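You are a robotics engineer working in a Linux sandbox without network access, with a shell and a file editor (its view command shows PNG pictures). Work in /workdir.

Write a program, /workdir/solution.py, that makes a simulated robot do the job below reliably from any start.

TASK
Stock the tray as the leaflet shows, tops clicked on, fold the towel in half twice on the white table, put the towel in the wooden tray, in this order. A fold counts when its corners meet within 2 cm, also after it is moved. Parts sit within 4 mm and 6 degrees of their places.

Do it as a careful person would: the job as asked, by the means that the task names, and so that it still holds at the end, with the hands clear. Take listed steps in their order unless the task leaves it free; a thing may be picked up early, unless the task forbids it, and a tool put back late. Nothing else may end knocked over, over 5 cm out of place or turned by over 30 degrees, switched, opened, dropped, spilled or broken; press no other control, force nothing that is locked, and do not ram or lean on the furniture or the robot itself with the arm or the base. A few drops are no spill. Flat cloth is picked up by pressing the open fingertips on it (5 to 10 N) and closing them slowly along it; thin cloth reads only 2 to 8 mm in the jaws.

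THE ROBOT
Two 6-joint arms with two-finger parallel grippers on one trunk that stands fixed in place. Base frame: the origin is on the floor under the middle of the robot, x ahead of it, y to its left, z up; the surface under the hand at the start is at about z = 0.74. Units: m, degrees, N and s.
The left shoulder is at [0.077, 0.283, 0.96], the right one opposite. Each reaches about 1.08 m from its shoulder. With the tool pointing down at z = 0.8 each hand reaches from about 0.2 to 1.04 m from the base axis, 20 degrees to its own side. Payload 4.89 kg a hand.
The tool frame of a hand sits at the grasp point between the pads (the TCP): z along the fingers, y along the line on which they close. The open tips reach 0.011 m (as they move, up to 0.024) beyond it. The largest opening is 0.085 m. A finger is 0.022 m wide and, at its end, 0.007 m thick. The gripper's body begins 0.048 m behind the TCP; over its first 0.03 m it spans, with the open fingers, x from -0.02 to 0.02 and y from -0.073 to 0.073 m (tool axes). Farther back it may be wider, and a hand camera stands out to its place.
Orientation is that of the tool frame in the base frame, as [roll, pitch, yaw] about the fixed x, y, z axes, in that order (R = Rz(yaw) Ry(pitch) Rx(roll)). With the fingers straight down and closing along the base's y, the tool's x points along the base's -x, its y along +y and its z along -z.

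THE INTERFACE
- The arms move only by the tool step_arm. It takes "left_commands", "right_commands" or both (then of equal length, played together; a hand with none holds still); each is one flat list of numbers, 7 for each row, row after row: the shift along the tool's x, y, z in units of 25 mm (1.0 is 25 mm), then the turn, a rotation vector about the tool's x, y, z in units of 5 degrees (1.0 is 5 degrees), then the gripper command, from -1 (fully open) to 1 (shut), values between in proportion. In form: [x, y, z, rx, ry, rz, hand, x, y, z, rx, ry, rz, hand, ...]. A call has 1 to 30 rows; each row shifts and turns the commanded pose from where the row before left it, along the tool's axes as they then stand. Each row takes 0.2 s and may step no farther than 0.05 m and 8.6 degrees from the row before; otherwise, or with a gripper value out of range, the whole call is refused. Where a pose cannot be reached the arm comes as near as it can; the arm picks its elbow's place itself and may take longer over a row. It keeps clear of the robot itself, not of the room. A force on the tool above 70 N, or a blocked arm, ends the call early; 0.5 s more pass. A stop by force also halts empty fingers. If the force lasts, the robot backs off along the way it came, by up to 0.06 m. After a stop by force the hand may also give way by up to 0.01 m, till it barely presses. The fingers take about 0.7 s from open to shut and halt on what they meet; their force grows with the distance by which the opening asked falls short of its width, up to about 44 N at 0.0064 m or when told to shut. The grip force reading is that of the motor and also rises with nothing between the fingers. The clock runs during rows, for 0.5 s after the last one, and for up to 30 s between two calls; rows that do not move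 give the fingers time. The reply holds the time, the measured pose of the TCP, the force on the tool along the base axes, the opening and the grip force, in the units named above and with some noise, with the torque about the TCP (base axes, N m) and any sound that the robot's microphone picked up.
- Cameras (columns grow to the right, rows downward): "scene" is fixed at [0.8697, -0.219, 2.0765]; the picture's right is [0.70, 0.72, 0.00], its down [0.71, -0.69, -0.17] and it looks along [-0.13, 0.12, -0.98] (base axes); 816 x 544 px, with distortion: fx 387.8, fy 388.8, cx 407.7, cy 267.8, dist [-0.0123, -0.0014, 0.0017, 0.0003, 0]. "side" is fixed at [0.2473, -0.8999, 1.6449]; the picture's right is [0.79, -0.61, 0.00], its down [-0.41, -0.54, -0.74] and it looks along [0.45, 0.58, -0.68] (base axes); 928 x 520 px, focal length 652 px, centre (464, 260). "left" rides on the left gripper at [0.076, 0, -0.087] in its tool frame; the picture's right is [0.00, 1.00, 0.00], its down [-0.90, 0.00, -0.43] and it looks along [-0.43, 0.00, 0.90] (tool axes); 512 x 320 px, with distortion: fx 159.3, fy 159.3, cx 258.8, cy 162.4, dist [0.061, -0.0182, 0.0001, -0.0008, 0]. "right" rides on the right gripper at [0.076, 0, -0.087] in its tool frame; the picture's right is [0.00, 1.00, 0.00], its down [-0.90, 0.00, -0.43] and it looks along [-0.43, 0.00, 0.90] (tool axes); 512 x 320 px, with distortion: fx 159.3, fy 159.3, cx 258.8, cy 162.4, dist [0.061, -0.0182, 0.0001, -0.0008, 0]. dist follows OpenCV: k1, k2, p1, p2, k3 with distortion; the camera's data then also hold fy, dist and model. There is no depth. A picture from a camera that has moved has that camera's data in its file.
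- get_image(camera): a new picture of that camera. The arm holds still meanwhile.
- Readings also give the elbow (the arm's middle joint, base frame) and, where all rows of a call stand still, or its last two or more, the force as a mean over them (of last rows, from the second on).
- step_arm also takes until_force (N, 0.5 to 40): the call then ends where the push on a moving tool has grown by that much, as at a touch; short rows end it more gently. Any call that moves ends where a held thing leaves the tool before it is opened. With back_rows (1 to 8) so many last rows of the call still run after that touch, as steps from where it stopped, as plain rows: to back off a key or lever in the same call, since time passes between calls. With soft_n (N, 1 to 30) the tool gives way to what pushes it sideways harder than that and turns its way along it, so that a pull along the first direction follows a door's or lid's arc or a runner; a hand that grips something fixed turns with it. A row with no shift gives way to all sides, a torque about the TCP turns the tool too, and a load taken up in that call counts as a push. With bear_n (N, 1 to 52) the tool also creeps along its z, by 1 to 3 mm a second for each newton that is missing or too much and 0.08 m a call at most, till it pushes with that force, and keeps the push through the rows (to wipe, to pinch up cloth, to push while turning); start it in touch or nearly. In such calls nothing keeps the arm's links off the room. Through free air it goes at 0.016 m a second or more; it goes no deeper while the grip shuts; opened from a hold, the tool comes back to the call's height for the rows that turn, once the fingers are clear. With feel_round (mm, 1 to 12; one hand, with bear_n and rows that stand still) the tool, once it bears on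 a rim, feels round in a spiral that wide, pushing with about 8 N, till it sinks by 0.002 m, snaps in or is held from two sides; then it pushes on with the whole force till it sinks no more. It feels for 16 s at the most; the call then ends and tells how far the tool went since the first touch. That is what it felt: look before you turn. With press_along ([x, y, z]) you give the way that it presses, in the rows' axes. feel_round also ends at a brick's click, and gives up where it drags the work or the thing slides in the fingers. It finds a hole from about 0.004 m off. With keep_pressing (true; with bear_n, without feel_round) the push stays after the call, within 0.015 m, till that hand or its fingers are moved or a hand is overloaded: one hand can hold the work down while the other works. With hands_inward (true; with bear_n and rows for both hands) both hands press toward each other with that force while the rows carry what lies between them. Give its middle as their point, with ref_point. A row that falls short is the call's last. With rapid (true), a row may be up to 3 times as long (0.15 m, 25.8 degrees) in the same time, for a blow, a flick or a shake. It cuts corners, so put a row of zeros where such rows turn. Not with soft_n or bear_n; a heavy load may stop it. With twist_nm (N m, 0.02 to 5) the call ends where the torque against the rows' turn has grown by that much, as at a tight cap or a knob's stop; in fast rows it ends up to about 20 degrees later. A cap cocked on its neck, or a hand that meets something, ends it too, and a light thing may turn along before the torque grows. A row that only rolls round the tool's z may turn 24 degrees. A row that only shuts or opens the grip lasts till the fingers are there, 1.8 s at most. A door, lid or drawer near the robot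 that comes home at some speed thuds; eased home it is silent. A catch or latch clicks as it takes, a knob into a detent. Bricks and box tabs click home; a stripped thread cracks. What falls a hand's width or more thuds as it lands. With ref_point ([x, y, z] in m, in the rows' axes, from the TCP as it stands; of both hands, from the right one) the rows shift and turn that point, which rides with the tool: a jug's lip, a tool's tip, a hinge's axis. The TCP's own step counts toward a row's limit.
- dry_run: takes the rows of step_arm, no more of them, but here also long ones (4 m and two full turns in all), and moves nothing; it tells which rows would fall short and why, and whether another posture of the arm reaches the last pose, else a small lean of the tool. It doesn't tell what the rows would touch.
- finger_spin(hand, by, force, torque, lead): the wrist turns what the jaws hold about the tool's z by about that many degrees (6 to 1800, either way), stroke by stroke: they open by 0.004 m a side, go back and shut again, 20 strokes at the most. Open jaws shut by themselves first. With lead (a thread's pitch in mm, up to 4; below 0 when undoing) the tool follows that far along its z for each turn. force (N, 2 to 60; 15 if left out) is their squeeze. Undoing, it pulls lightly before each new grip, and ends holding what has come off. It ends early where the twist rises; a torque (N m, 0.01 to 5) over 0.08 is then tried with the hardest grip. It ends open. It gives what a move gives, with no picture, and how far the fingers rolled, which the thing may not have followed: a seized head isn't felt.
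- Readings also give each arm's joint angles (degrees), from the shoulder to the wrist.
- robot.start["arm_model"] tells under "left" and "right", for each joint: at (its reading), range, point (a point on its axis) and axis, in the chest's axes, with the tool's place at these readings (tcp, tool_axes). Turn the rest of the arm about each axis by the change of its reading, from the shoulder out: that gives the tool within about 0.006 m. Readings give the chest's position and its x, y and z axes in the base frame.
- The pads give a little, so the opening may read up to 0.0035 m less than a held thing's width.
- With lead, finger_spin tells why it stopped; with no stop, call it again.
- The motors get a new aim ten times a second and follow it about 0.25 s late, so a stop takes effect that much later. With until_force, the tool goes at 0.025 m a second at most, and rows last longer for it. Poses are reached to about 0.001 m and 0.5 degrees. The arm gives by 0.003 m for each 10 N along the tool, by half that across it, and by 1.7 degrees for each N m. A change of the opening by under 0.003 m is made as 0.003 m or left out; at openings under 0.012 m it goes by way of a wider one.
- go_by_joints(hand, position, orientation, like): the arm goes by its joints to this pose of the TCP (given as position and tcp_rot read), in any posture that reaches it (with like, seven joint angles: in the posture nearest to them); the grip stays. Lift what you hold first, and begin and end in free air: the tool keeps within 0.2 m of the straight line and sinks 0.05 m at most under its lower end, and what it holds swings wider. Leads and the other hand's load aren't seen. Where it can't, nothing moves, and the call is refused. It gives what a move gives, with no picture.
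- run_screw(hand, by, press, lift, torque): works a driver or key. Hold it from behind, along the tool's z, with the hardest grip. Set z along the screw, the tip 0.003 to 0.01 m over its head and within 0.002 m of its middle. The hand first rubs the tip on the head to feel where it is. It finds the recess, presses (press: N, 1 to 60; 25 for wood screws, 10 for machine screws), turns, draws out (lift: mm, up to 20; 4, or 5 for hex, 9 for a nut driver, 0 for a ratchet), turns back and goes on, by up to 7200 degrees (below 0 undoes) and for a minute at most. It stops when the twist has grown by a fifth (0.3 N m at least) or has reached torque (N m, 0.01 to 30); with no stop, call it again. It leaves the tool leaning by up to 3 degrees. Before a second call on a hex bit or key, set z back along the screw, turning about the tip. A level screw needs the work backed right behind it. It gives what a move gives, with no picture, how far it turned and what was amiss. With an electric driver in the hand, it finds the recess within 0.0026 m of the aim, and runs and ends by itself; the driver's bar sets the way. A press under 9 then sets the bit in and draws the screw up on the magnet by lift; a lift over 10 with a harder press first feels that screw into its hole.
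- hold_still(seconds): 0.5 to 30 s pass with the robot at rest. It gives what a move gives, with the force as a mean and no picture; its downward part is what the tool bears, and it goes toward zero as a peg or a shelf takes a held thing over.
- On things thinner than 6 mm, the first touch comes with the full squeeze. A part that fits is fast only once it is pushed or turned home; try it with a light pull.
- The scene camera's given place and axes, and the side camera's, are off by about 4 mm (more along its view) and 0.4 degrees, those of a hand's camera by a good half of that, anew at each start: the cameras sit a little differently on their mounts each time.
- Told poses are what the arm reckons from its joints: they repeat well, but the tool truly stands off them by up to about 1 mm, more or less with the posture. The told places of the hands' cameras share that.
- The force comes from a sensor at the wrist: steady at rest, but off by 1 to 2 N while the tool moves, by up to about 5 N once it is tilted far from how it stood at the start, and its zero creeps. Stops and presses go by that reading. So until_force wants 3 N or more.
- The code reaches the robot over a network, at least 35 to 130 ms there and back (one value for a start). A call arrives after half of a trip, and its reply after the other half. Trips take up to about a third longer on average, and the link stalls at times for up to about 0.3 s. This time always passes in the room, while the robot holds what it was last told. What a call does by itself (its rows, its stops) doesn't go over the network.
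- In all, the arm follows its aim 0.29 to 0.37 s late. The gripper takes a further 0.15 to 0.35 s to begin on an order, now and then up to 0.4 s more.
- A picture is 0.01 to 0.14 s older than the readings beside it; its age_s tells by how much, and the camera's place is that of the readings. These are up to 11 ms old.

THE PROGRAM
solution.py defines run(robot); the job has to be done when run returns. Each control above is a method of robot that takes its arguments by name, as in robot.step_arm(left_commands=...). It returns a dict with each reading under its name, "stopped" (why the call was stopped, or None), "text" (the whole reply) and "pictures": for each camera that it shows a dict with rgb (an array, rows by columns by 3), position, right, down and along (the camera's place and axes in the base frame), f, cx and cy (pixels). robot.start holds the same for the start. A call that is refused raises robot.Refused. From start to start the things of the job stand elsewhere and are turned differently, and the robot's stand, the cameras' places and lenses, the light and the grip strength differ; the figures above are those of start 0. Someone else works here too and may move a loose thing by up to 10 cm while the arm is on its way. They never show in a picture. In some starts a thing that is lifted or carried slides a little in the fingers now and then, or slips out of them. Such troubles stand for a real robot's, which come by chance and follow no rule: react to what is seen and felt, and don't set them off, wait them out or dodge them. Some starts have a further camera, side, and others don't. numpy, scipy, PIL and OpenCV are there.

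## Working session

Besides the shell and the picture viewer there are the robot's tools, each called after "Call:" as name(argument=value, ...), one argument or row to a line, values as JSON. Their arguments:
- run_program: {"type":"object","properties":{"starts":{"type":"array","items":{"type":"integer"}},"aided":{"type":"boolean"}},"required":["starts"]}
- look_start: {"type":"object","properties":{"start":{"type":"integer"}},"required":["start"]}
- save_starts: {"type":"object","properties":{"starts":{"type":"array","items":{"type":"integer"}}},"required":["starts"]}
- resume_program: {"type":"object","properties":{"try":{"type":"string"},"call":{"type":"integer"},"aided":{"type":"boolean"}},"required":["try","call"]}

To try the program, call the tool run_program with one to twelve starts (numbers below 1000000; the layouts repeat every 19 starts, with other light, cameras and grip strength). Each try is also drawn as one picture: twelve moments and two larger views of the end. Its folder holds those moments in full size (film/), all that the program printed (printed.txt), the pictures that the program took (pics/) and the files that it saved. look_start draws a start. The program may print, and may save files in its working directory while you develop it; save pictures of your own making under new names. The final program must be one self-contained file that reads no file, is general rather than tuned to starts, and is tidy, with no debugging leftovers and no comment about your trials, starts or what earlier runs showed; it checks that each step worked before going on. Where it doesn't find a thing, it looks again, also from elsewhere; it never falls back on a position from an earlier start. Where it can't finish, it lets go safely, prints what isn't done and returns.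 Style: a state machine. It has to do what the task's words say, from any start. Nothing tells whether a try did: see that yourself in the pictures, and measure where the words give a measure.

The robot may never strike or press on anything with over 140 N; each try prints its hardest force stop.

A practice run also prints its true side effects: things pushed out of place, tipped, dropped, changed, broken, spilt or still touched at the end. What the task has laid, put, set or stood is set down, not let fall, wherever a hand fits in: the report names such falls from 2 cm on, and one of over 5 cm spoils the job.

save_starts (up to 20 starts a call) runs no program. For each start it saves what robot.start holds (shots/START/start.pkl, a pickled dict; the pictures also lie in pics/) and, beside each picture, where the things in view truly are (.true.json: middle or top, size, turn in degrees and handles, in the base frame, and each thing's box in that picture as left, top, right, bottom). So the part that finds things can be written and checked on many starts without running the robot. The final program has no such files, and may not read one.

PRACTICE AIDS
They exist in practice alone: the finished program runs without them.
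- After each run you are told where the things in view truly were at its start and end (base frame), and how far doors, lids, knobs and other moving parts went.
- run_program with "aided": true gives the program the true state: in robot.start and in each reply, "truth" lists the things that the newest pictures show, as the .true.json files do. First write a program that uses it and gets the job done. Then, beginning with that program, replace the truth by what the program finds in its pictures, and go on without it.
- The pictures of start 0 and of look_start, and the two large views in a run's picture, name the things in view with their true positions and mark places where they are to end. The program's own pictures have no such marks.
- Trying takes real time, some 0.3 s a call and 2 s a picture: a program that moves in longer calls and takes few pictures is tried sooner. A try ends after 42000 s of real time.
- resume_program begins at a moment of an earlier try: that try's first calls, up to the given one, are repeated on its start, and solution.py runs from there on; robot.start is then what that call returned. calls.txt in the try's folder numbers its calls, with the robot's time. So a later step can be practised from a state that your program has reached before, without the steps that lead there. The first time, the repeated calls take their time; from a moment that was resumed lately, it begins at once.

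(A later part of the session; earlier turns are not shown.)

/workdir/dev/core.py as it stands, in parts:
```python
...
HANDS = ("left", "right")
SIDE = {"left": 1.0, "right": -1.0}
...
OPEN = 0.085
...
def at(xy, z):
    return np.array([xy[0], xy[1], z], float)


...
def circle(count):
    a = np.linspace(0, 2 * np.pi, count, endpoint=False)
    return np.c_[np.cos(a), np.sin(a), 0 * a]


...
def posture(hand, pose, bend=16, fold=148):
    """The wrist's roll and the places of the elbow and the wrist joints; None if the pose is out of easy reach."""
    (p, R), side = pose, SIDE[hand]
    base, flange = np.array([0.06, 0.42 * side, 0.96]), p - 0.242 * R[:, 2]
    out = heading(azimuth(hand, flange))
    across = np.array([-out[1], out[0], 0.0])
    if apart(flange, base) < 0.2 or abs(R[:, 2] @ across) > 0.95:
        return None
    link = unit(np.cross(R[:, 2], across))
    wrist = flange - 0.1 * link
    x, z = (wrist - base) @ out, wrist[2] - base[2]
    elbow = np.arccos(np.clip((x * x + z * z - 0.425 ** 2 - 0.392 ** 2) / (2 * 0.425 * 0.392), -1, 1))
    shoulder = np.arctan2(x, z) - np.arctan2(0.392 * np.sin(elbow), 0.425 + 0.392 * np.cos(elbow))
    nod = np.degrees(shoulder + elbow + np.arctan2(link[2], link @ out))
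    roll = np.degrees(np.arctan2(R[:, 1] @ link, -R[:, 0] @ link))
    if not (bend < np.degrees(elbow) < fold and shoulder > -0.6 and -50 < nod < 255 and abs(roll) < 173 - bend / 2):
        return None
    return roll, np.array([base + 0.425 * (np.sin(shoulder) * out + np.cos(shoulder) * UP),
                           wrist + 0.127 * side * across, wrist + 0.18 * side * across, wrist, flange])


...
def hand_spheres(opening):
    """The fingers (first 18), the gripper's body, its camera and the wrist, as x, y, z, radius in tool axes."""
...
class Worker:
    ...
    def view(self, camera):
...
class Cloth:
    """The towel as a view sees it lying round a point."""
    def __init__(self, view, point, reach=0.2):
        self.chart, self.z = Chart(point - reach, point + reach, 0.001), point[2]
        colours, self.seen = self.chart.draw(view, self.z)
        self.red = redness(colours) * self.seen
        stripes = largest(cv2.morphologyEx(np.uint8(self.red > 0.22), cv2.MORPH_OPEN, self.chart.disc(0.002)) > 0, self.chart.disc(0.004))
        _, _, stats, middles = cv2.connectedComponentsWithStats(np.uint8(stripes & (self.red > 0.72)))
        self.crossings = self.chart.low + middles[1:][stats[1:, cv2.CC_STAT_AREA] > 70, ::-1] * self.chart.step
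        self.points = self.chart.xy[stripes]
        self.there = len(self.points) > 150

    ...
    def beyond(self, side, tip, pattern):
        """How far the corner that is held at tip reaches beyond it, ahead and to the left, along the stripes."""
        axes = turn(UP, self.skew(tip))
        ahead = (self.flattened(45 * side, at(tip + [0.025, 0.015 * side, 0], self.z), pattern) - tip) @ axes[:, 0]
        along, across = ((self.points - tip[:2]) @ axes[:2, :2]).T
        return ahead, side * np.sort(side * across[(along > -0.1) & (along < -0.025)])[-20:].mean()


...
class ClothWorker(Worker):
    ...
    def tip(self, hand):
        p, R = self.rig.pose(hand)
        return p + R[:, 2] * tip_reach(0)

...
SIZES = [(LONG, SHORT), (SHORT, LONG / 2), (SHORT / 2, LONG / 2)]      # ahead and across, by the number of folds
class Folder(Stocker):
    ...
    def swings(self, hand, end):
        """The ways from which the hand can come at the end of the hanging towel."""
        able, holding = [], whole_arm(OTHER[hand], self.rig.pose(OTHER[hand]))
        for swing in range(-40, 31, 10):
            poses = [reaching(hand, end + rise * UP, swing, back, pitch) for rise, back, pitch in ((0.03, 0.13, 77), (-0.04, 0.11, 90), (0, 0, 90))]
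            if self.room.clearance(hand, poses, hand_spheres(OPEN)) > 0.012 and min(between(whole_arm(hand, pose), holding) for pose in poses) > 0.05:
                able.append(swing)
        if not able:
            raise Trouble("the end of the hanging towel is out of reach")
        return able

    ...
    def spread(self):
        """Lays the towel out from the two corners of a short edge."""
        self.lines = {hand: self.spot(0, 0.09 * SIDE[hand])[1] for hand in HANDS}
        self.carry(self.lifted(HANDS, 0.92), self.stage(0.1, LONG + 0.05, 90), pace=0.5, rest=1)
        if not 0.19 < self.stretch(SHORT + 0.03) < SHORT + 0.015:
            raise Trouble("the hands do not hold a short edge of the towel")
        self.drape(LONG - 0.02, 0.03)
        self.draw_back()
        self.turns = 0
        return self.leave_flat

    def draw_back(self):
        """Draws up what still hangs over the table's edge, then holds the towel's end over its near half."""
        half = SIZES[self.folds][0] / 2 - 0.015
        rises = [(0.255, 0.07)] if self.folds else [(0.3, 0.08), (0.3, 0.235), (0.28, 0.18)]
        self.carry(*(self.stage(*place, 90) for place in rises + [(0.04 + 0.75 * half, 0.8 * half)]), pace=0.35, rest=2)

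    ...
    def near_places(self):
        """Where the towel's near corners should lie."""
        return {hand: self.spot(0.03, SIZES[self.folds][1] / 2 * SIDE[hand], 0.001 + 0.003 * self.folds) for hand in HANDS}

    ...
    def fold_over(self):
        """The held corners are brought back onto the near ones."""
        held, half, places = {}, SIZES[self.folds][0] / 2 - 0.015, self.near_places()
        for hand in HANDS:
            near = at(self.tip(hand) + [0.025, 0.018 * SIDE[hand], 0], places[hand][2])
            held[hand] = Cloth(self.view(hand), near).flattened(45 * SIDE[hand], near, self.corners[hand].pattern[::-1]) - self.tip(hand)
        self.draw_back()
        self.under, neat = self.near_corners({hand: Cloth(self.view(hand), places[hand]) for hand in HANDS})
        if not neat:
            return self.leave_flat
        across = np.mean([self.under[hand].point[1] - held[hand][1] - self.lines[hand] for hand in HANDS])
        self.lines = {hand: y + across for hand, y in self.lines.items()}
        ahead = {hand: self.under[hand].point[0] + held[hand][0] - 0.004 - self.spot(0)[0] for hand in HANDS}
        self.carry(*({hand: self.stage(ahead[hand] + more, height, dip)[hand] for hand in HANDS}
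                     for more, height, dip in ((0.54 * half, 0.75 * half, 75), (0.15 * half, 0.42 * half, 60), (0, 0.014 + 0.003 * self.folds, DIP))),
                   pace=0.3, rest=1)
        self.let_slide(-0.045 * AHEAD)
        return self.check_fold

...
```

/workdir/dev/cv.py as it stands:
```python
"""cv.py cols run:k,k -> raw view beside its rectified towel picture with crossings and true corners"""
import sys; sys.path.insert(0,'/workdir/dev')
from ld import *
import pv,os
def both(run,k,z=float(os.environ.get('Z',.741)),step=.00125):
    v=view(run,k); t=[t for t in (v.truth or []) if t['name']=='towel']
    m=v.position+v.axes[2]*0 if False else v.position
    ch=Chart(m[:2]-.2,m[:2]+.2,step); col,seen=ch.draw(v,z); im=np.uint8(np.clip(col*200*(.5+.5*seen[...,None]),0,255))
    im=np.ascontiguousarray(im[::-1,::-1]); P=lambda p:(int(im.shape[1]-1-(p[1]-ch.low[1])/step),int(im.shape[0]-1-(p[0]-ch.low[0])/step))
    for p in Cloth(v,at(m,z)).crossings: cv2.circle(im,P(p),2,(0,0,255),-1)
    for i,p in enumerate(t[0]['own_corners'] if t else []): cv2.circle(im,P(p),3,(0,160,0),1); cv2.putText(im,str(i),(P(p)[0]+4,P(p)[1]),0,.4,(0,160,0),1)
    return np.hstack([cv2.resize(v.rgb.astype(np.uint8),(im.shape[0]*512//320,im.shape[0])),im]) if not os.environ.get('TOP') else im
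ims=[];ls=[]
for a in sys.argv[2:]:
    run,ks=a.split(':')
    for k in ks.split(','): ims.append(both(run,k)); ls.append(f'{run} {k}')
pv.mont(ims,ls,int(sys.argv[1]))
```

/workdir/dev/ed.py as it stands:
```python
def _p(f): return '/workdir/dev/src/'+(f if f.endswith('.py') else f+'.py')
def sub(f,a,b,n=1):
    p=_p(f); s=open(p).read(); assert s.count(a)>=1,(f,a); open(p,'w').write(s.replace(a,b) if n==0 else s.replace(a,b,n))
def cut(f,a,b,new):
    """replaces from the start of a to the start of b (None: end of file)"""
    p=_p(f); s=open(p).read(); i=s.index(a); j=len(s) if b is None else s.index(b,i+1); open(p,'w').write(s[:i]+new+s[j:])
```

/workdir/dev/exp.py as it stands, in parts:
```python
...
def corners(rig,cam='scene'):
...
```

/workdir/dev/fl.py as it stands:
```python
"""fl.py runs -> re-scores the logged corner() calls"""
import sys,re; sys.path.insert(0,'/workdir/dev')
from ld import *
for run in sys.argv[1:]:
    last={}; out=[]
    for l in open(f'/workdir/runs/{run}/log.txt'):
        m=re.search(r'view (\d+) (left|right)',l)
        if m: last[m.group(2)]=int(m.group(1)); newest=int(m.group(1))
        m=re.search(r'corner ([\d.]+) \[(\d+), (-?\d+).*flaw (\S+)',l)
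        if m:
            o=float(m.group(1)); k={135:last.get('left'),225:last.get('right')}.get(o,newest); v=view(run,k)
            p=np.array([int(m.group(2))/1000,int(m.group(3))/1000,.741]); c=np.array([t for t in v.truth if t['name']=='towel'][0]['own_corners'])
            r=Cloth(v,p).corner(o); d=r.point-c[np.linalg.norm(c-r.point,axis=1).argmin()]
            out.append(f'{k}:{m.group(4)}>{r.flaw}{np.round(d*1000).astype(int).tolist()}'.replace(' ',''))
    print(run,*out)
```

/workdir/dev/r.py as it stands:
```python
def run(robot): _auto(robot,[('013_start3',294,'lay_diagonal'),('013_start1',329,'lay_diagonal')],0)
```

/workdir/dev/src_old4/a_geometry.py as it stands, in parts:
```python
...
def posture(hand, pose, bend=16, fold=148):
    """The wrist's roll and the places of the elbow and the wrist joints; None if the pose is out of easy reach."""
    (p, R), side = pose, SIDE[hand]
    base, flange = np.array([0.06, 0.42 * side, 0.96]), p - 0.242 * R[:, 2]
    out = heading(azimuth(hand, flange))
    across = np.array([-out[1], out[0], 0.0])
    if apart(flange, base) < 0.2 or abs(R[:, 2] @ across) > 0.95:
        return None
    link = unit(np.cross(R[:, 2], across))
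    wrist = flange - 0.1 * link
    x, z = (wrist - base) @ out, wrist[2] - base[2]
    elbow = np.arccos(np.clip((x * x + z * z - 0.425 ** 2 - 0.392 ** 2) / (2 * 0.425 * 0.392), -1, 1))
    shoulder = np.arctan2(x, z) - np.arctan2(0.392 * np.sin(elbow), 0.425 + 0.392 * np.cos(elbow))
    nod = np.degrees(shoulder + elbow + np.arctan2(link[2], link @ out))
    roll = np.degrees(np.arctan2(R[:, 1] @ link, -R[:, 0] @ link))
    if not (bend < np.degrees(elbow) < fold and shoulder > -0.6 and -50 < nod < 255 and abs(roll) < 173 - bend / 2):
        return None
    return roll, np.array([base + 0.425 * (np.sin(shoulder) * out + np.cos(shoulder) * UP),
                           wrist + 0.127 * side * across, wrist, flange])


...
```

View /workdir/view/out.png

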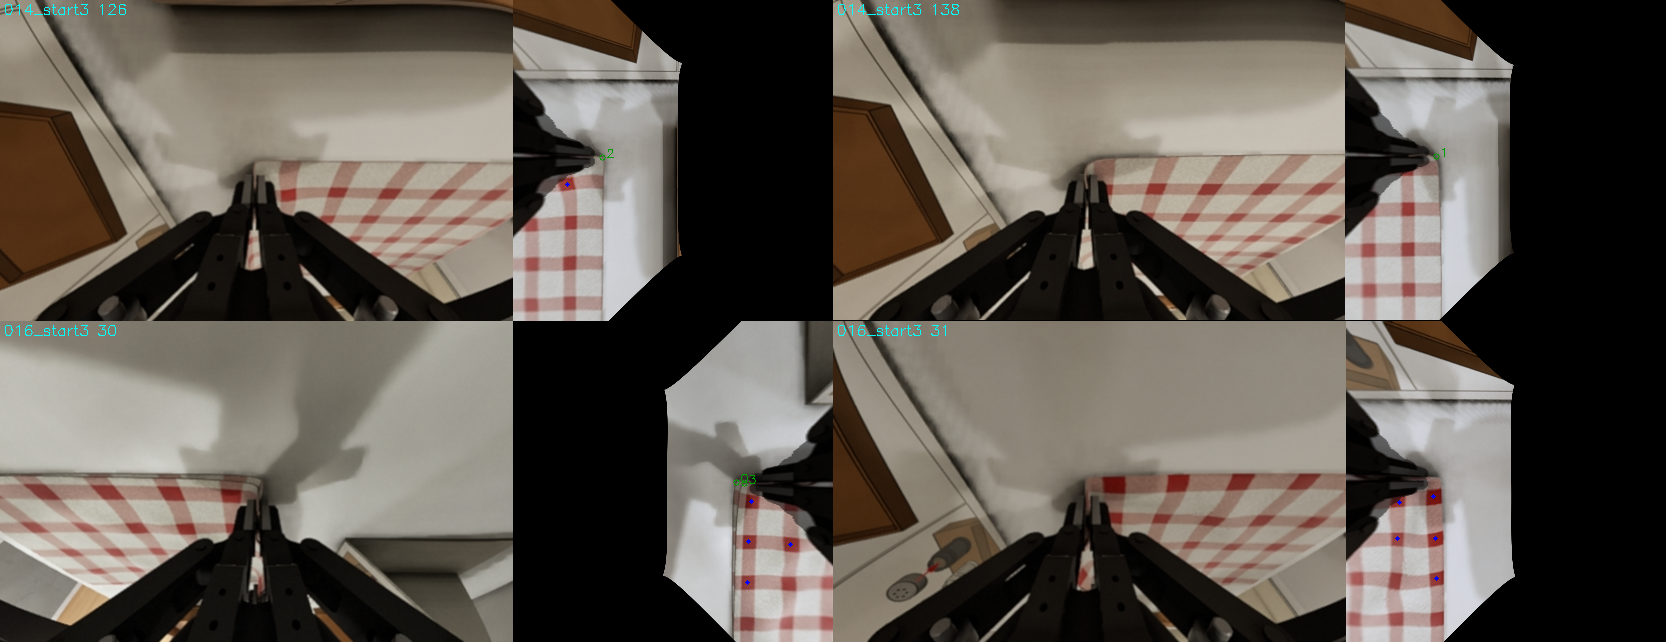

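```bash
cd /workdir && grep -n "def disc" -A5 dev/src/b_vision.py && python - <<'E'
import sys; sys.path.insert(0,'dev')
from ed import *
sub('a_geometry','''wrist + 0.127 * side * across, wrist + 0.18 * side * across, wrist, flange])''','''wrist + 0.127 * side * across, wrist, flange])''')
sub('i_towel','hand_spheres(OPEN)) > 0.012 and min','hand_spheres(OPEN)) > 0.04 and min')
sub('f_cloth','''        _, _, stats, middles = cv2.connectedComponentsWithStats(np.uint8(stripes & (self.red > 0.72)))
''','''        smooth, ring = cv2.GaussianBlur(self.red, (0, 0), 1.2), cv2.circle(np.zeros((51, 51), np.uint8), (25, 25), 25, 1)
        _, _, stats, middles = cv2.connectedComponentsWithStats(np.uint8(stripes & (smooth > np.minimum(cv2.dilate(smooth, ring) + 0.17, 0.75))))
''')
cut('i_towel','''        held, half, places = {}''','''        self.draw_back()
        self.under''','''        half, places = SIZES[self.folds][0] / 2 - 0.015, self.near_places()
        held = {hand: Cloth(self.view(hand), at(self.tip(hand), places[hand][2])).beyond(SIDE[hand], self.tip(hand), self.corners[hand].pattern[::-1])
                for hand in HANDS}
''')
E
python dev/build.py dev/r.py >/dev/null; python dev/hb.py 014_start3 015_start1 016_start3;  python dev/fl.py 014_start3 015_start1 016_start3; TOP=1 python dev/cv.py 4 014_start3:126,138,19,4 016_start3:30,31,34,35
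```

```text
167:    def disc(self, radius):
168-        return np.uint8(np.linalg.norm(self.kernel(radius), axis=-1) <= radius)
169-
170-    def around(self, image, outer, inner=-1.0):
171-        """The mean of the image over a disc or ring about each cell."""
172-        r = np.linalg.norm(self.kernel(outer), axis=-1)
014_start3 l skew -4.5 est [30. 15.] true [[29.0, -0.0]] r skew -5.7 est [ 16. -21.] true [[17.0, -19.0]]
014_start3 l skew 0.5 est [18. 20.] true [[10.0, 17.0]] r skew 0.4 est [ 16. -11.] true [[12.0, -10.0]]
014_start3 l skew -5.3 est [35. 18.] true [[24.0, 7.0]] r skew -5.5 est [ 15. -21.] true [[15.0, -19.0]]
014_start3 l skew -3.3 est [30. 17.] true [[27.0, 0.0]] r skew -2.7 est [ 17. -19.] true [[20.0, -18.0]]
014_start3 l skew 0.0 est [15. 20.] true [[19.0, 16.0]] r skew 0.0 est [ 15. -12.] true [[21.0, -8.0]]
014_start3 l skew -3.2 est [32. 18.] true [[27.0, 8.0]] r skew 0.0 est [ 17. -17.] true [[15.0, -17.0]]
014_start3 l skew -0.8 est [31. 21.] true [[29.0, 12.0]] r skew 0.0 est [ 30. -13.] true [[25.0, -8.0]]
014_start3 l skew 0.2 est [13. 17.] true [[17.0, 15.0]] r skew 0.0 est None true [[23.0, -10.0]]
015_start1 l skew -3.4 est [28. 14.] true [[26.0, 0.0]] r skew -1.7 est [ 14. -18.] true [[19.0, -17.0]]
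016_start3 l skew -3.3 est [31. 18.] true [[29.0, 8.0]] r skew -3.2 est [ 17. -18.] true [[19.0, -17.0]]
016_start3 l skew -2.5 est [35. 23.] true [[27.0, 13.0], [23.0, 4.0]] r skew 3.1 est [ 37. -22.] true []
014_start3 4:0>0[2,0,0] 8:48>0[1,-2,0] 9:43>0[0,-1,0] 18:13>0[-1,-1,0] 19:188>0[-1,2,0] 22:35>0[0,0,0] 23:17>0[1,2,0] 30:196>4[1,-1,0] 31:26>0[2,-1,0] 34:38>0[2,-1,0] 35:28>0[2,0,0] 42:18>0[-2,0,0] 43:103>0[0,3,0] 46:14>0[-1,1,0] 47:91>0[0,3,0] 57:60>0[5,0,0] 58:3>0[2,-1,0] 65:11>0[0,-1,0] 66:165>0[0,2,0] 69:0>0[2,0,0] 70:46>0[1,1,0] 77:130>2[3,0,0] 78:51>0[2,1,0] 81:44>0[4,1,0] 82:8>0[2,0,0] 101:0>0[0,0,-3] 105:17>0[3,-2,0] 106:43>0[2,0,-1] 115:1>0[1,-2,0] 116:169>0[1,2,0] 119:0>0[1,-1,0] 120:26>0[4,1,0] 127:10>0[1,0,0] 128:73>0[3,1,0] 131:2>0[2,1,0] 132:49>0[4,1,0]
015_start1 4:0>0[1,0,0] 8:39>0[0,-1,-6] 9:75>0[-1,2,-1] 17:26>0[2,3,0] 18:49>0[1,1,-1] 27:1>0[1,-5,0] 28:54>0[-1,1,-1] 74:3>0[3,0,-1]
016_start3 4:0>0[2,-1,0] 8:0>0[2,-2,0] 9:0>0[1,-1,0] 18:0>0[-2,-3,0] 19:0>0[1,2,0]
```

View /workdir/view/out.png

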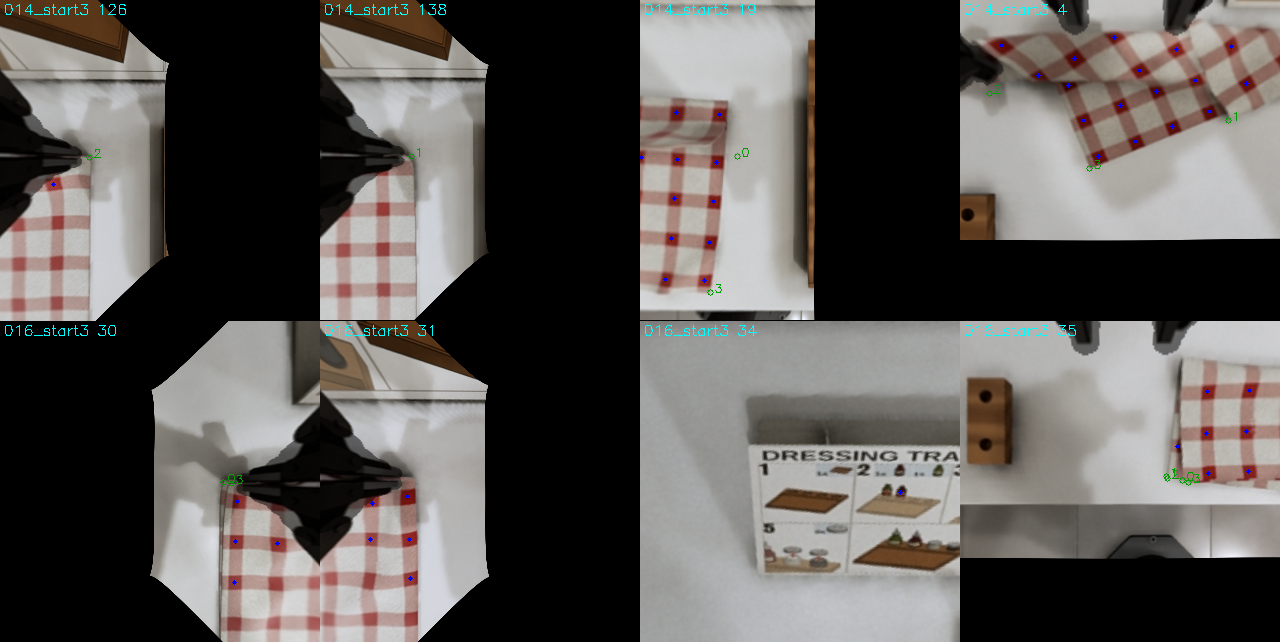

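```bash
cd /workdir && wc -l dev/src/* && ls runs | tail -30
```

```text
ctx5: src files now a_geometry b_vision c_parts d_room e_worker f_cloth g_clothworker h_stock i_towel z_main; stocking recovery (fallen, turn_over, uncover, press_home) written. dev/sm.py RUN = state summary per try
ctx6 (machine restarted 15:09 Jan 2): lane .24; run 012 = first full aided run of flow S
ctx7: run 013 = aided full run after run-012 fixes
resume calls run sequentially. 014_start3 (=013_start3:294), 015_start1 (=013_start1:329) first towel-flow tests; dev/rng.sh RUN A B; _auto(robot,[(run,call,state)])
   257 dev/src/a_geometry.py
   269 dev/src/b_vision.py
   216 dev/src/c_parts.py
   200 dev/src/d_room.py
   125 dev/src/e_worker.py
   145 dev/src/f_cloth.py
   178 dev/src/g_clothworker.py
   285 dev/src/h_stock.py
   256 dev/src/i_towel.py
    40 dev/src/z_main.py
  1971 total
009_start1
010_start1
011_start1
012_start0
012_start1
012_start10
012_start12
012_start13
012_start16
012_start17
012_start2
012_start3
012_start6
012_start7
012_start8
013_start0
013_start1
013_start10
013_start12
013_start13
013_start16
013_start17
013_start2
013_start3
013_start6
013_start7
013_start8
014_start3
015_start1
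016_start3
```

```bash
cd /workdir && cat dev/src/f_cloth.py
```

```text
# ---------------------------------------------------------------- seeing the towel

LONG, SHORT, CHECK = 0.44, 0.293, 0.0493
LONG_MARGINS, SHORT_MARGINS = (0.0075, 0.039), (0.015, 0.0305)     # from an edge to the first stripe along it
PATTERNS = [(a, b)[::order] for a in LONG_MARGINS for b in SHORT_MARGINS for order in (1, -1)]


def redness(colours):
    """0 off the towel's stripes, about 0.5 on them and 1 where they cross."""
    excess = (colours[..., 0] - colours[..., 1]) / (colours[..., :2].sum(-1) + 0.03)
    return np.float32(tints(colours)["towel"] * np.interp(excess, [0.04, 0.15, 0.55], [0, 0.5, 1]))


def largest(mask, link):
    """The largest patch of a mask, its pieces linked over the kernel link."""
    count, labels, stats, _ = cv2.connectedComponentsWithStats(cv2.dilate(np.uint8(mask), link))
    return mask & (labels == 1 + stats[1:, cv2.CC_STAT_AREA].argmax()) if count > 1 else mask


def edge_ways(outward):
    """The ways out over the two edges of a corner that points toward this bearing."""
    return np.array([heading(outward + a)[:2] for a in (-45, 45)])


@dataclass
class Corner:
    point: np.ndarray
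    pattern: tuple      # the margins at the edges to the right and to the left of the way in which it points
    flaw: float         # the area (mm2) on which the stripes are not as on a flat corner

    @property
    def neat(self):
        return self.flaw < 50


class Cloth:
    """The towel as a view sees it lying round a point."""

    def __init__(self, view, point, reach=0.2):
        self.chart, self.z = Chart(point - reach, point + reach, 0.001), point[2]
        colours, self.seen = self.chart.draw(view, self.z)
        self.red = redness(colours) * self.seen
        stripes = largest(cv2.morphologyEx(np.uint8(self.red > 0.22), cv2.MORPH_OPEN, self.chart.disc(0.002)) > 0, self.chart.disc(0.004))
        smooth, ring = cv2.GaussianBlur(self.red, (0, 0), 1.2), cv2.circle(np.zeros((51, 51), np.uint8), (25, 25), 25, 1)
        _, _, stats, middles = cv2.connectedComponentsWithStats(np.uint8(stripes & (smooth > np.minimum(cv2.dilate(smooth, ring) + 0.17, 0.75))))
        self.crossings = self.chart.low + middles[1:][stats[1:, cv2.CC_STAT_AREA] > 70, ::-1] * self.chart.step
        self.points = self.chart.xy[stripes]
        self.there = len(self.points) > 150

    def extreme(self, outward):
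        """The red point that stands out farthest toward this bearing."""
        if not self.there:
            raise Trouble("the towel is not where it should be")
        return at(self.points[np.argsort(self.points @ heading(outward)[:2])[-12:]].mean(0), self.z)

    def outline(self, outward):
        """The corner of all that is red, for cloth that lies about square to the table."""
        near = self.points[np.linalg.norm(self.points - self.extreme(outward)[:2], axis=1) < 0.065]
        signs = np.sign(heading(outward)[:2])
        return at(np.sort(near * signs, axis=0)[-10:].mean(0) * signs, self.z)

    def crossing(self, near):
        if not len(self.crossings):
            raise Trouble("the towel's checks are not to be seen")
        return self.crossings[np.linalg.norm(self.crossings - near, axis=1).argmin()]

    def fit(self, crossing, outward, pattern, border):
        """The corner of this pattern beyond a crossing. border: the width that is to be bare round it."""
        ways = edge_ways(outward)
        steps = np.array([crossing - self.crossing(crossing - CHECK * way) for way in ways]) / CHECK
        if np.linalg.norm(steps - ways, axis=1).max() > 0.5 or min(pattern) < 0:
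            return Corner(self.extreme(outward), pattern, np.inf)
        point = crossing + pattern @ unit(steps)
        inside = np.stack(np.meshgrid(*[np.arange(-border, a + CHECK + 0.008, 0.001) for a in pattern]), -1)
        off = np.abs((inside - pattern + CHECK / 2) % CHECK - CHECK / 2).min(-1)
        places = crossing + (pattern - inside) @ steps
        red, seen = self.chart.read(self.red, places), self.chart.read(self.seen, places) > 0.5
        stripe, bare = (off < 0.005) & (inside.min(-1) > 0.003), (off > 0.0115) | (inside.min(-1) < -0.003)
        wrong = stripe & seen & (red < 0.07) | bare & (red > 0.3)
        return Corner(at(point, self.z), pattern, np.count_nonzero(wrong))

    def corner(self, outward):
        """The corner of a single layer that points toward this bearing."""
        crossing = self.crossing(1000 * heading(outward)[:2])
        best = min((self.fit(crossing, outward, pattern, 0.02) for pattern in PATTERNS), key=lambda corner: corner.flaw)
        return best if best.neat else Corner(self.extreme(180 + (outward - 180) * 2 / 3), best.pattern, best.flaw)

    def stacked(self, outward):
        """The corner of several layers that points toward this bearing. Its stripes may be five times as flawed."""
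        point, ways = self.outline(outward), edge_ways(outward)
        crossing = self.crossing(point[:2] - 0.037 * ways.sum(0))
        pattern = tuple(ways @ (point[:2] - crossing))
        corner = self.fit(crossing, outward, pattern, 0.02)
        return Corner(point, pattern, corner.flaw / 5)

    def uppermost(self, outward, near, pattern):
        """The corner of the uppermost layer, which has this pattern and lies near that point."""
        return self.fit(self.crossing(near[:2] - pattern @ edge_ways(outward)), outward, pattern, 0.0)

    def skew(self, near):
        """By how many degrees the stripes near a point are turned from the base's axes."""
        close = self.crossings[np.linalg.norm(self.crossings - near[:2], axis=1) < 0.125] @ [1, 1j]
        steps = (close[:, None] - close).ravel()
        return np.degrees(np.angle(np.sum(steps[np.abs(np.abs(steps) - CHECK) < 0.006] ** 4))) / 4

    def flattened(self, outward, near, pattern):
        """Where a corner that droops or is held up near that point would lie flat, told from a crossing well inside it."""
        ways = edge_ways(outward + self.skew(near))
        inner = near[:2] - (np.array(pattern) + CHECK) @ ways
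        return near + at(((ways @ (self.crossing(inner) - inner) + CHECK / 2) % CHECK - CHECK / 2) @ ways, 0)

    def beyond(self, side, tip, pattern):
        """How far the corner that is held at tip reaches beyond it, ahead and to the left, along the stripes."""
        axes = turn(UP, self.skew(tip))
        ahead = (self.flattened(45 * side, at(tip + [0.025, 0.015 * side, 0], self.z), pattern) - tip) @ axes[:, 0]
        along, across = ((self.points - tip[:2]) @ axes[:2, :2]).T
        return ahead, side * np.sort(side * across[(along > -0.1) & (along < -0.025)])[-20:].mean()


def hanging(view, top):
    """The rays to the stripes of the cloth that hangs from top, and where they pass its plumb line; None if it is not seen."""
    red = cv2.morphologyEx(np.uint8((redness(view.rgb / view.white) > 0.1) * view.free), cv2.MORPH_OPEN, np.ones((2, 2)))
    rays, ahead = view.rays(np.dstack(np.indices(red.shape, float)[::-1])), at(top - view.position, 0)
    points = view.position + rays * (ahead @ ahead / np.maximum(rays @ ahead, 1e-6))[..., None]
    cloth = largest((red > 0) & (np.linalg.norm((points - top)[..., :2], axis=-1) < 0.13) & (points[..., 2] > top[2] - 0.55), np.ones((25, 25)))
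    return points[cloth] if np.count_nonzero(cloth) > 100 else None


def lowest_end(views, top):
    """Where the stripes of the cloth that hangs from top end, and how wide each view sees it just above."""
    rows, ends, widths = list(0.05 * np.c_[np.eye(2), top[:2]]), [], []
    for view in views:
        points = hanging(view, top)
        if points is None:
            return None, []
        end = points[np.argsort(points[:, 2])[:15]].mean(0)
        across = unit(np.cross(UP, end - view.position))
        rows.append([*across[:2], across @ end])
        ends.append(end)
        widths.append(np.ptp(points[points[:, 2] < end[2] + 0.03] @ across))
    xy = np.linalg.lstsq(np.array(rows)[:, :2], np.array(rows)[:, 2], rcond=None)[0]
    heights = [v.position[2] + (end - v.position)[2] * apart(xy, v.position) / apart(end, v.position) for v, end in zip(views, ends)]
    return at(xy, np.median(heights)), widths
```

```bash
cd /workdir && cat dev/src/g_clothworker.py
```

```text
# ---------------------------------------------------------------- handling the towel

OUTWARD = {"left": 135, "right": 225}
HANG_Z = {"left": 1.58, "right": 1.53}
DIP = 50


def level_grip(swing, camera):
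    """Fingers ahead, swung to the left by swing, one over the other; camera: 1 if it is on their left, else -1."""
    return turn(UP, swing) @ np.c_[camera * LEFT, camera * UP, AHEAD]


def upright_grip(yaw, lean):
    """The grip that has the fingers down, with this yaw and leaning to the left, when it is dipped by 90 degrees."""
    return turn(LEFT, -90) @ turn(AHEAD, lean) @ tool(yaw)


FACE_GRIPS = {hand: level_grip(-15 * SIDE[hand], SIDE[hand]) for hand in HANDS}
TIP_GRIPS = {hand: upright_grip(-50 * SIDE[hand], -12 * SIDE[hand]) for hand in HANDS}


def tipped(point, R, opening=0.0):
    """The pose in which the tip of the lower finger is at the point."""
    return point + R[:, 1] * np.sign(R[2, 1]) * opening / 2 - R[:, 2] * tip_reach(opening), R


def reaching(hand, point, swing, back=0.0, pitch=77):
    """The pose with nearly level fingers that stands back from a point."""
    R = tool(azimuth(hand, point) + (swing - 10) * SIDE[hand], pitch)
    return point - back * R[:, 2], R


class ClothWorker(Worker):
    """The moves that the towel needs. They are made in the free lane between the tray and the holder."""

    def __init__(self, robot):
        super().__init__(robot)
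        self.grips, self.lines = {}, {}

    def spot(self, ahead, across=0.0, height=0.0):
        """A point given from the middle of the lane at the table's front edge."""
        room = self.room
        middle = room.tray[1] + TRAY[1] / 2 + 0.24
        return np.array([room.table[0] - TABLE[0] / 2 + ahead, middle + across, TABLE_Z + height])

    def holds(self, hand):
        return self.rig.opening[hand] == 0 and self.rig.width(hand) > 0.0007

    def tip(self, hand):
        p, R = self.rig.pose(hand)
        return p + R[:, 2] * tip_reach(0)

    def both(self, *stages, **options):
        """Moves the hands together through stages, each a pose for every moving hand."""
        return self.rig.move({hand: [stage[hand] for stage in stages] for hand in stages[0]}, **options)

    def carry(self, *stages, **options):
        stopped = self.both(*stages, **options)
        if stopped or not all(self.holds(hand) for hand in stages[0]):
            raise Trouble(f"the towel got away on its way ({stopped})")

    def lifted(self, hands, z):
        return {hand: raised(self.rig.pose(hand), max(z - self.rig.pose(hand)[0][2], 0)) for hand in hands}

    def cloths(self, points, reach=0.2):
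        """Looks straight down on the towel round a point with each hand."""
        aside = max(0.34 - apart(*points.values()), 0) / 2 if len(points) > 1 else 0.0
        self.both(self.lifted(points, 0.86),
                  {hand: leaning(hand, at(p + [CAMERA[0], aside * SIDE[hand], 0], 0.94), 0) for hand, p in points.items()}, rest=1)
        return {hand: Cloth(self.view(hand), p, reach) for hand, p in points.items()}

    def pinch(self, hand, point, yaw, opening, top):
        """Presses the open fingertips on cloth that lies no higher than top, and closes them along it."""
        rig = self.rig
        p, R = leaning(hand, at(point, TABLE_Z + 0.08), yaw)
        pose = at(point, TABLE_Z + 0.011 * abs(R[2, 0]) + opening / 2 * abs(R[2, 1])) - R[:, 2] * tip_reach(opening), R
        self.both(self.lifted([hand], 0.86), {hand: raised(pose, top + 0.04)}, {hand: raised(pose, top)}, openings={hand: opening}, rest=1)
        rig.go(hand, raised(pose, -0.004), pace=0.08, until_force=4)
        rig.play({hand: [rig.pose(hand)] * 11}, {hand: np.r_[opening, np.linspace(opening, 0, 8), 0, 0]}, bear_n=7, press_along=(-R[2]).tolist())
        return self.holds(hand)

    def pinch_up(self):
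        """Pinches the towel, wherever and however it lies. Returns the hand that has it."""
        room = self.room
        self.travel(OPEN, **{hand: self.safe(hand, self.spot(0.2, 0.22 * SIDE[hand], 0.3)) for hand in HANDS})
        chart = Chart(room.table - TABLE / 2, room.table + TABLE / 2, 0.004)
        mask = towel_mask(chart, [self.view(camera) for camera in (*HANDS, "scene")], TABLE_Z + 0.02)
        for part in room.loose:
            mask &= ~chart.near(part.middle(), 0.04)
        depth = cv2.distanceTransform(np.pad(np.uint8(mask), 1), cv2.DIST_L2, 3)[1:-1, 1:-1] * chart.step
        for level, xy in chart.peaks(depth, 12, 0.03):
            for hand in sorted(HANDS, key=lambda hand: -SIDE[hand] * (xy[1] - self.spot(0, -0.17)[1])):
                yaw = azimuth(hand, xy)
                poses = [leaning(hand, at(xy, z), yaw) for z in (0.89, TRAY_TOP + 0.03)]
                if level > 0.02 and room.clearance(hand, poses, hand_spheres(0.05), towel=False) > 0.005:
                    self.travel(**{hand: poses[0], OTHER[hand]: PARKED[OTHER[hand]]})
                    if not self.pinch(hand, xy, yaw, 0.05, 0.06):
                        raise Trouble("the towel did not come up in the jaws")
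                    return hand
        raise Trouble("no place is seen at which the towel can be taken")

    def lay_heap(self, hand, point):
        """Lets the towel that hangs from a hand sink onto this point, and lets go of it."""
        high = leaning(hand, at(point, 1.33))
        self.rig.go(hand, within(hand, self.lifted([hand], 1.33)[hand]), high, pace=0.4, rest=4)
        self.rig.go(hand, leaning(hand, at(point, 0.85)), pace=0.35)
        self.rig.grip(hand, 0.05)
        self.rig.shift(hand, 0.06 * UP)

    def press_on(self, points, yaw=0):
        """Sets shut fingertips on the cloth at these points."""
        poses = {hand: tipped(p, turn(UP, yaw) @ turn(AHEAD, -12 * SIDE[hand]) @ tool()) for hand, p in points.items()}
        self.both(self.lifted(points, 0.83), *({hand: raised(pose, z) for hand, pose in poses.items()} for z in (0.05, 0.012)),
                  openings=dict.fromkeys(points, 0.0), rest=1)
        self.both({hand: raised(pose, -0.01) for hand, pose in poses.items()}, pace=0.06, until_force=3)
        self.rig.play({hand: [self.rig.pose(hand)] * 5 for hand in points}, bear_n=4)

    def slide(self, points, goals):
        """Slides the towel so that its near corners go from points to goals."""
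        self.press_on({hand: p + [0.055, -0.035 * SIDE[hand], 0] for hand, p in points.items()})
        self.both({hand: (self.rig.pose(hand)[0] + at(goals[hand] - p, 0), self.rig.pose(hand)[1]) for hand, p in points.items()},
                  pace=0.25, bear_n=4, rest=1)

    def bring_out(self, points, goals, find):
        """Slides the near corners over the table's edge. Returns where find(cloth, hand) then sees them."""
        for _ in range(4):
            self.slide(points, goals)
            points = {hand: find(cloth, hand) for hand, cloth in self.cloths(goals).items()}
            if all((np.abs(p - goals[hand])[:2] < [0.004, 0.015]).all() for hand, p in points.items()):
                return points
        raise Trouble("the towel does not slide to the table's edge")

    def stage(self, ahead, height, dip, opening=0.0):
        """The poses with the lower fingertips at this place, each hand on its line and with its grip, dipped as far as it can be."""
        options = [{hand: tipped(self.spot(ahead, 0, height) * [1, 0, 1] + self.lines[hand] * LEFT, turn(LEFT, dip + change) @ grip, opening)
                    for hand, grip in self.grips.items()} for change in sorted(range(-24, 25, 3), key=abs)]
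        return next((poses for poses in options if all(posture(hand, pose, 32, 159) for hand, pose in poses.items())), options[0])

    def scoop(self, lines):
        """Takes cloth that stands over the table's edge by its faces, from below. Returns whether each hand has it."""
        rig, self.grips, self.lines, face = self.rig, FACE_GRIPS, lines, -0.005
        self.both(self.lifted(HANDS, 0.86), self.stage(-0.04, 0.07, DIP + 10, OPEN), self.stage(-0.04, 0.0, DIP, OPEN),
                  openings=dict.fromkeys(HANDS, OPEN), rest=1)
        self.both(self.stage(-0.036, -0.033, DIP, OPEN), self.stage(face - 0.008, -0.033, DIP, OPEN), pace=0.3)
        if self.both(self.stage(face, -0.033, DIP, OPEN), pace=0.05, until_force=4):
            face -= 0.006
            self.both(self.stage(face, -0.033, DIP, OPEN))
        self.both(self.stage(face, 0.009, DIP, OPEN), self.stage(0.005, 0.011, DIP, OPEN), pace=0.15)
        widths = np.r_[np.linspace(OPEN, 0, 8)[1:], 0, 0]
        rig.play({hand: [self.stage(0.005, 0.011, DIP, w)[hand] for w in widths] for hand in HANDS}, dict.fromkeys(HANDS, widths))
        return all(self.holds(hand) for hand in HANDS)

    def let_slide(self, away):
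        """Raises the upper fingers and draws the lower ones from under the cloth."""
        rig, widths = self.rig, np.array([0.01, 0.02, 0.03, 0.03])
        rig.play({hand: [tipped(self.tip(hand), rig.pose(hand)[1], w) for w in (0, *widths[:-1])] for hand in HANDS}, dict.fromkeys(HANDS, widths))
        self.both({hand: (rig.pose(hand)[0] + away, rig.pose(hand)[1]) for hand in HANDS}, pace=0.25)

    def stretch(self, most):
        """Draws the hands apart till the cloth between them is just straight. Returns how far apart they are then."""
        rig = self.rig

        def spread(gap):
            more = (gap - apart(self.tip("left"), self.tip("right"))) / 2
            return {hand: (rig.pose(hand)[0] + more * SIDE[hand] * LEFT, rig.pose(hand)[1]) for hand in HANDS}

        self.both(spread(most), pace=0.08, until_force=3)
        self.carry(spread(apart(self.tip("left"), self.tip("right")) - 0.004), pace=0.1)
        self.lines = {hand: self.tip(hand)[1] for hand in HANDS}
        return self.lines["left"] - self.lines["right"]

    def drape(self, hang, height):
        """Lowers the hanging towel before the table's edge and draws it over the edge, till the hands are far out at this height."""
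        self.carry(self.stage(-0.035, hang + 0.06, 90), pace=0.4, rest=3)
        self.carry(self.stage(-0.035, 0.18, 90), self.stage(0.07, 0.14, 90), self.stage(0.2, height + 0.03, 90), self.stage(0.285, height, 90),
                   pace=0.33, rest=1)
```

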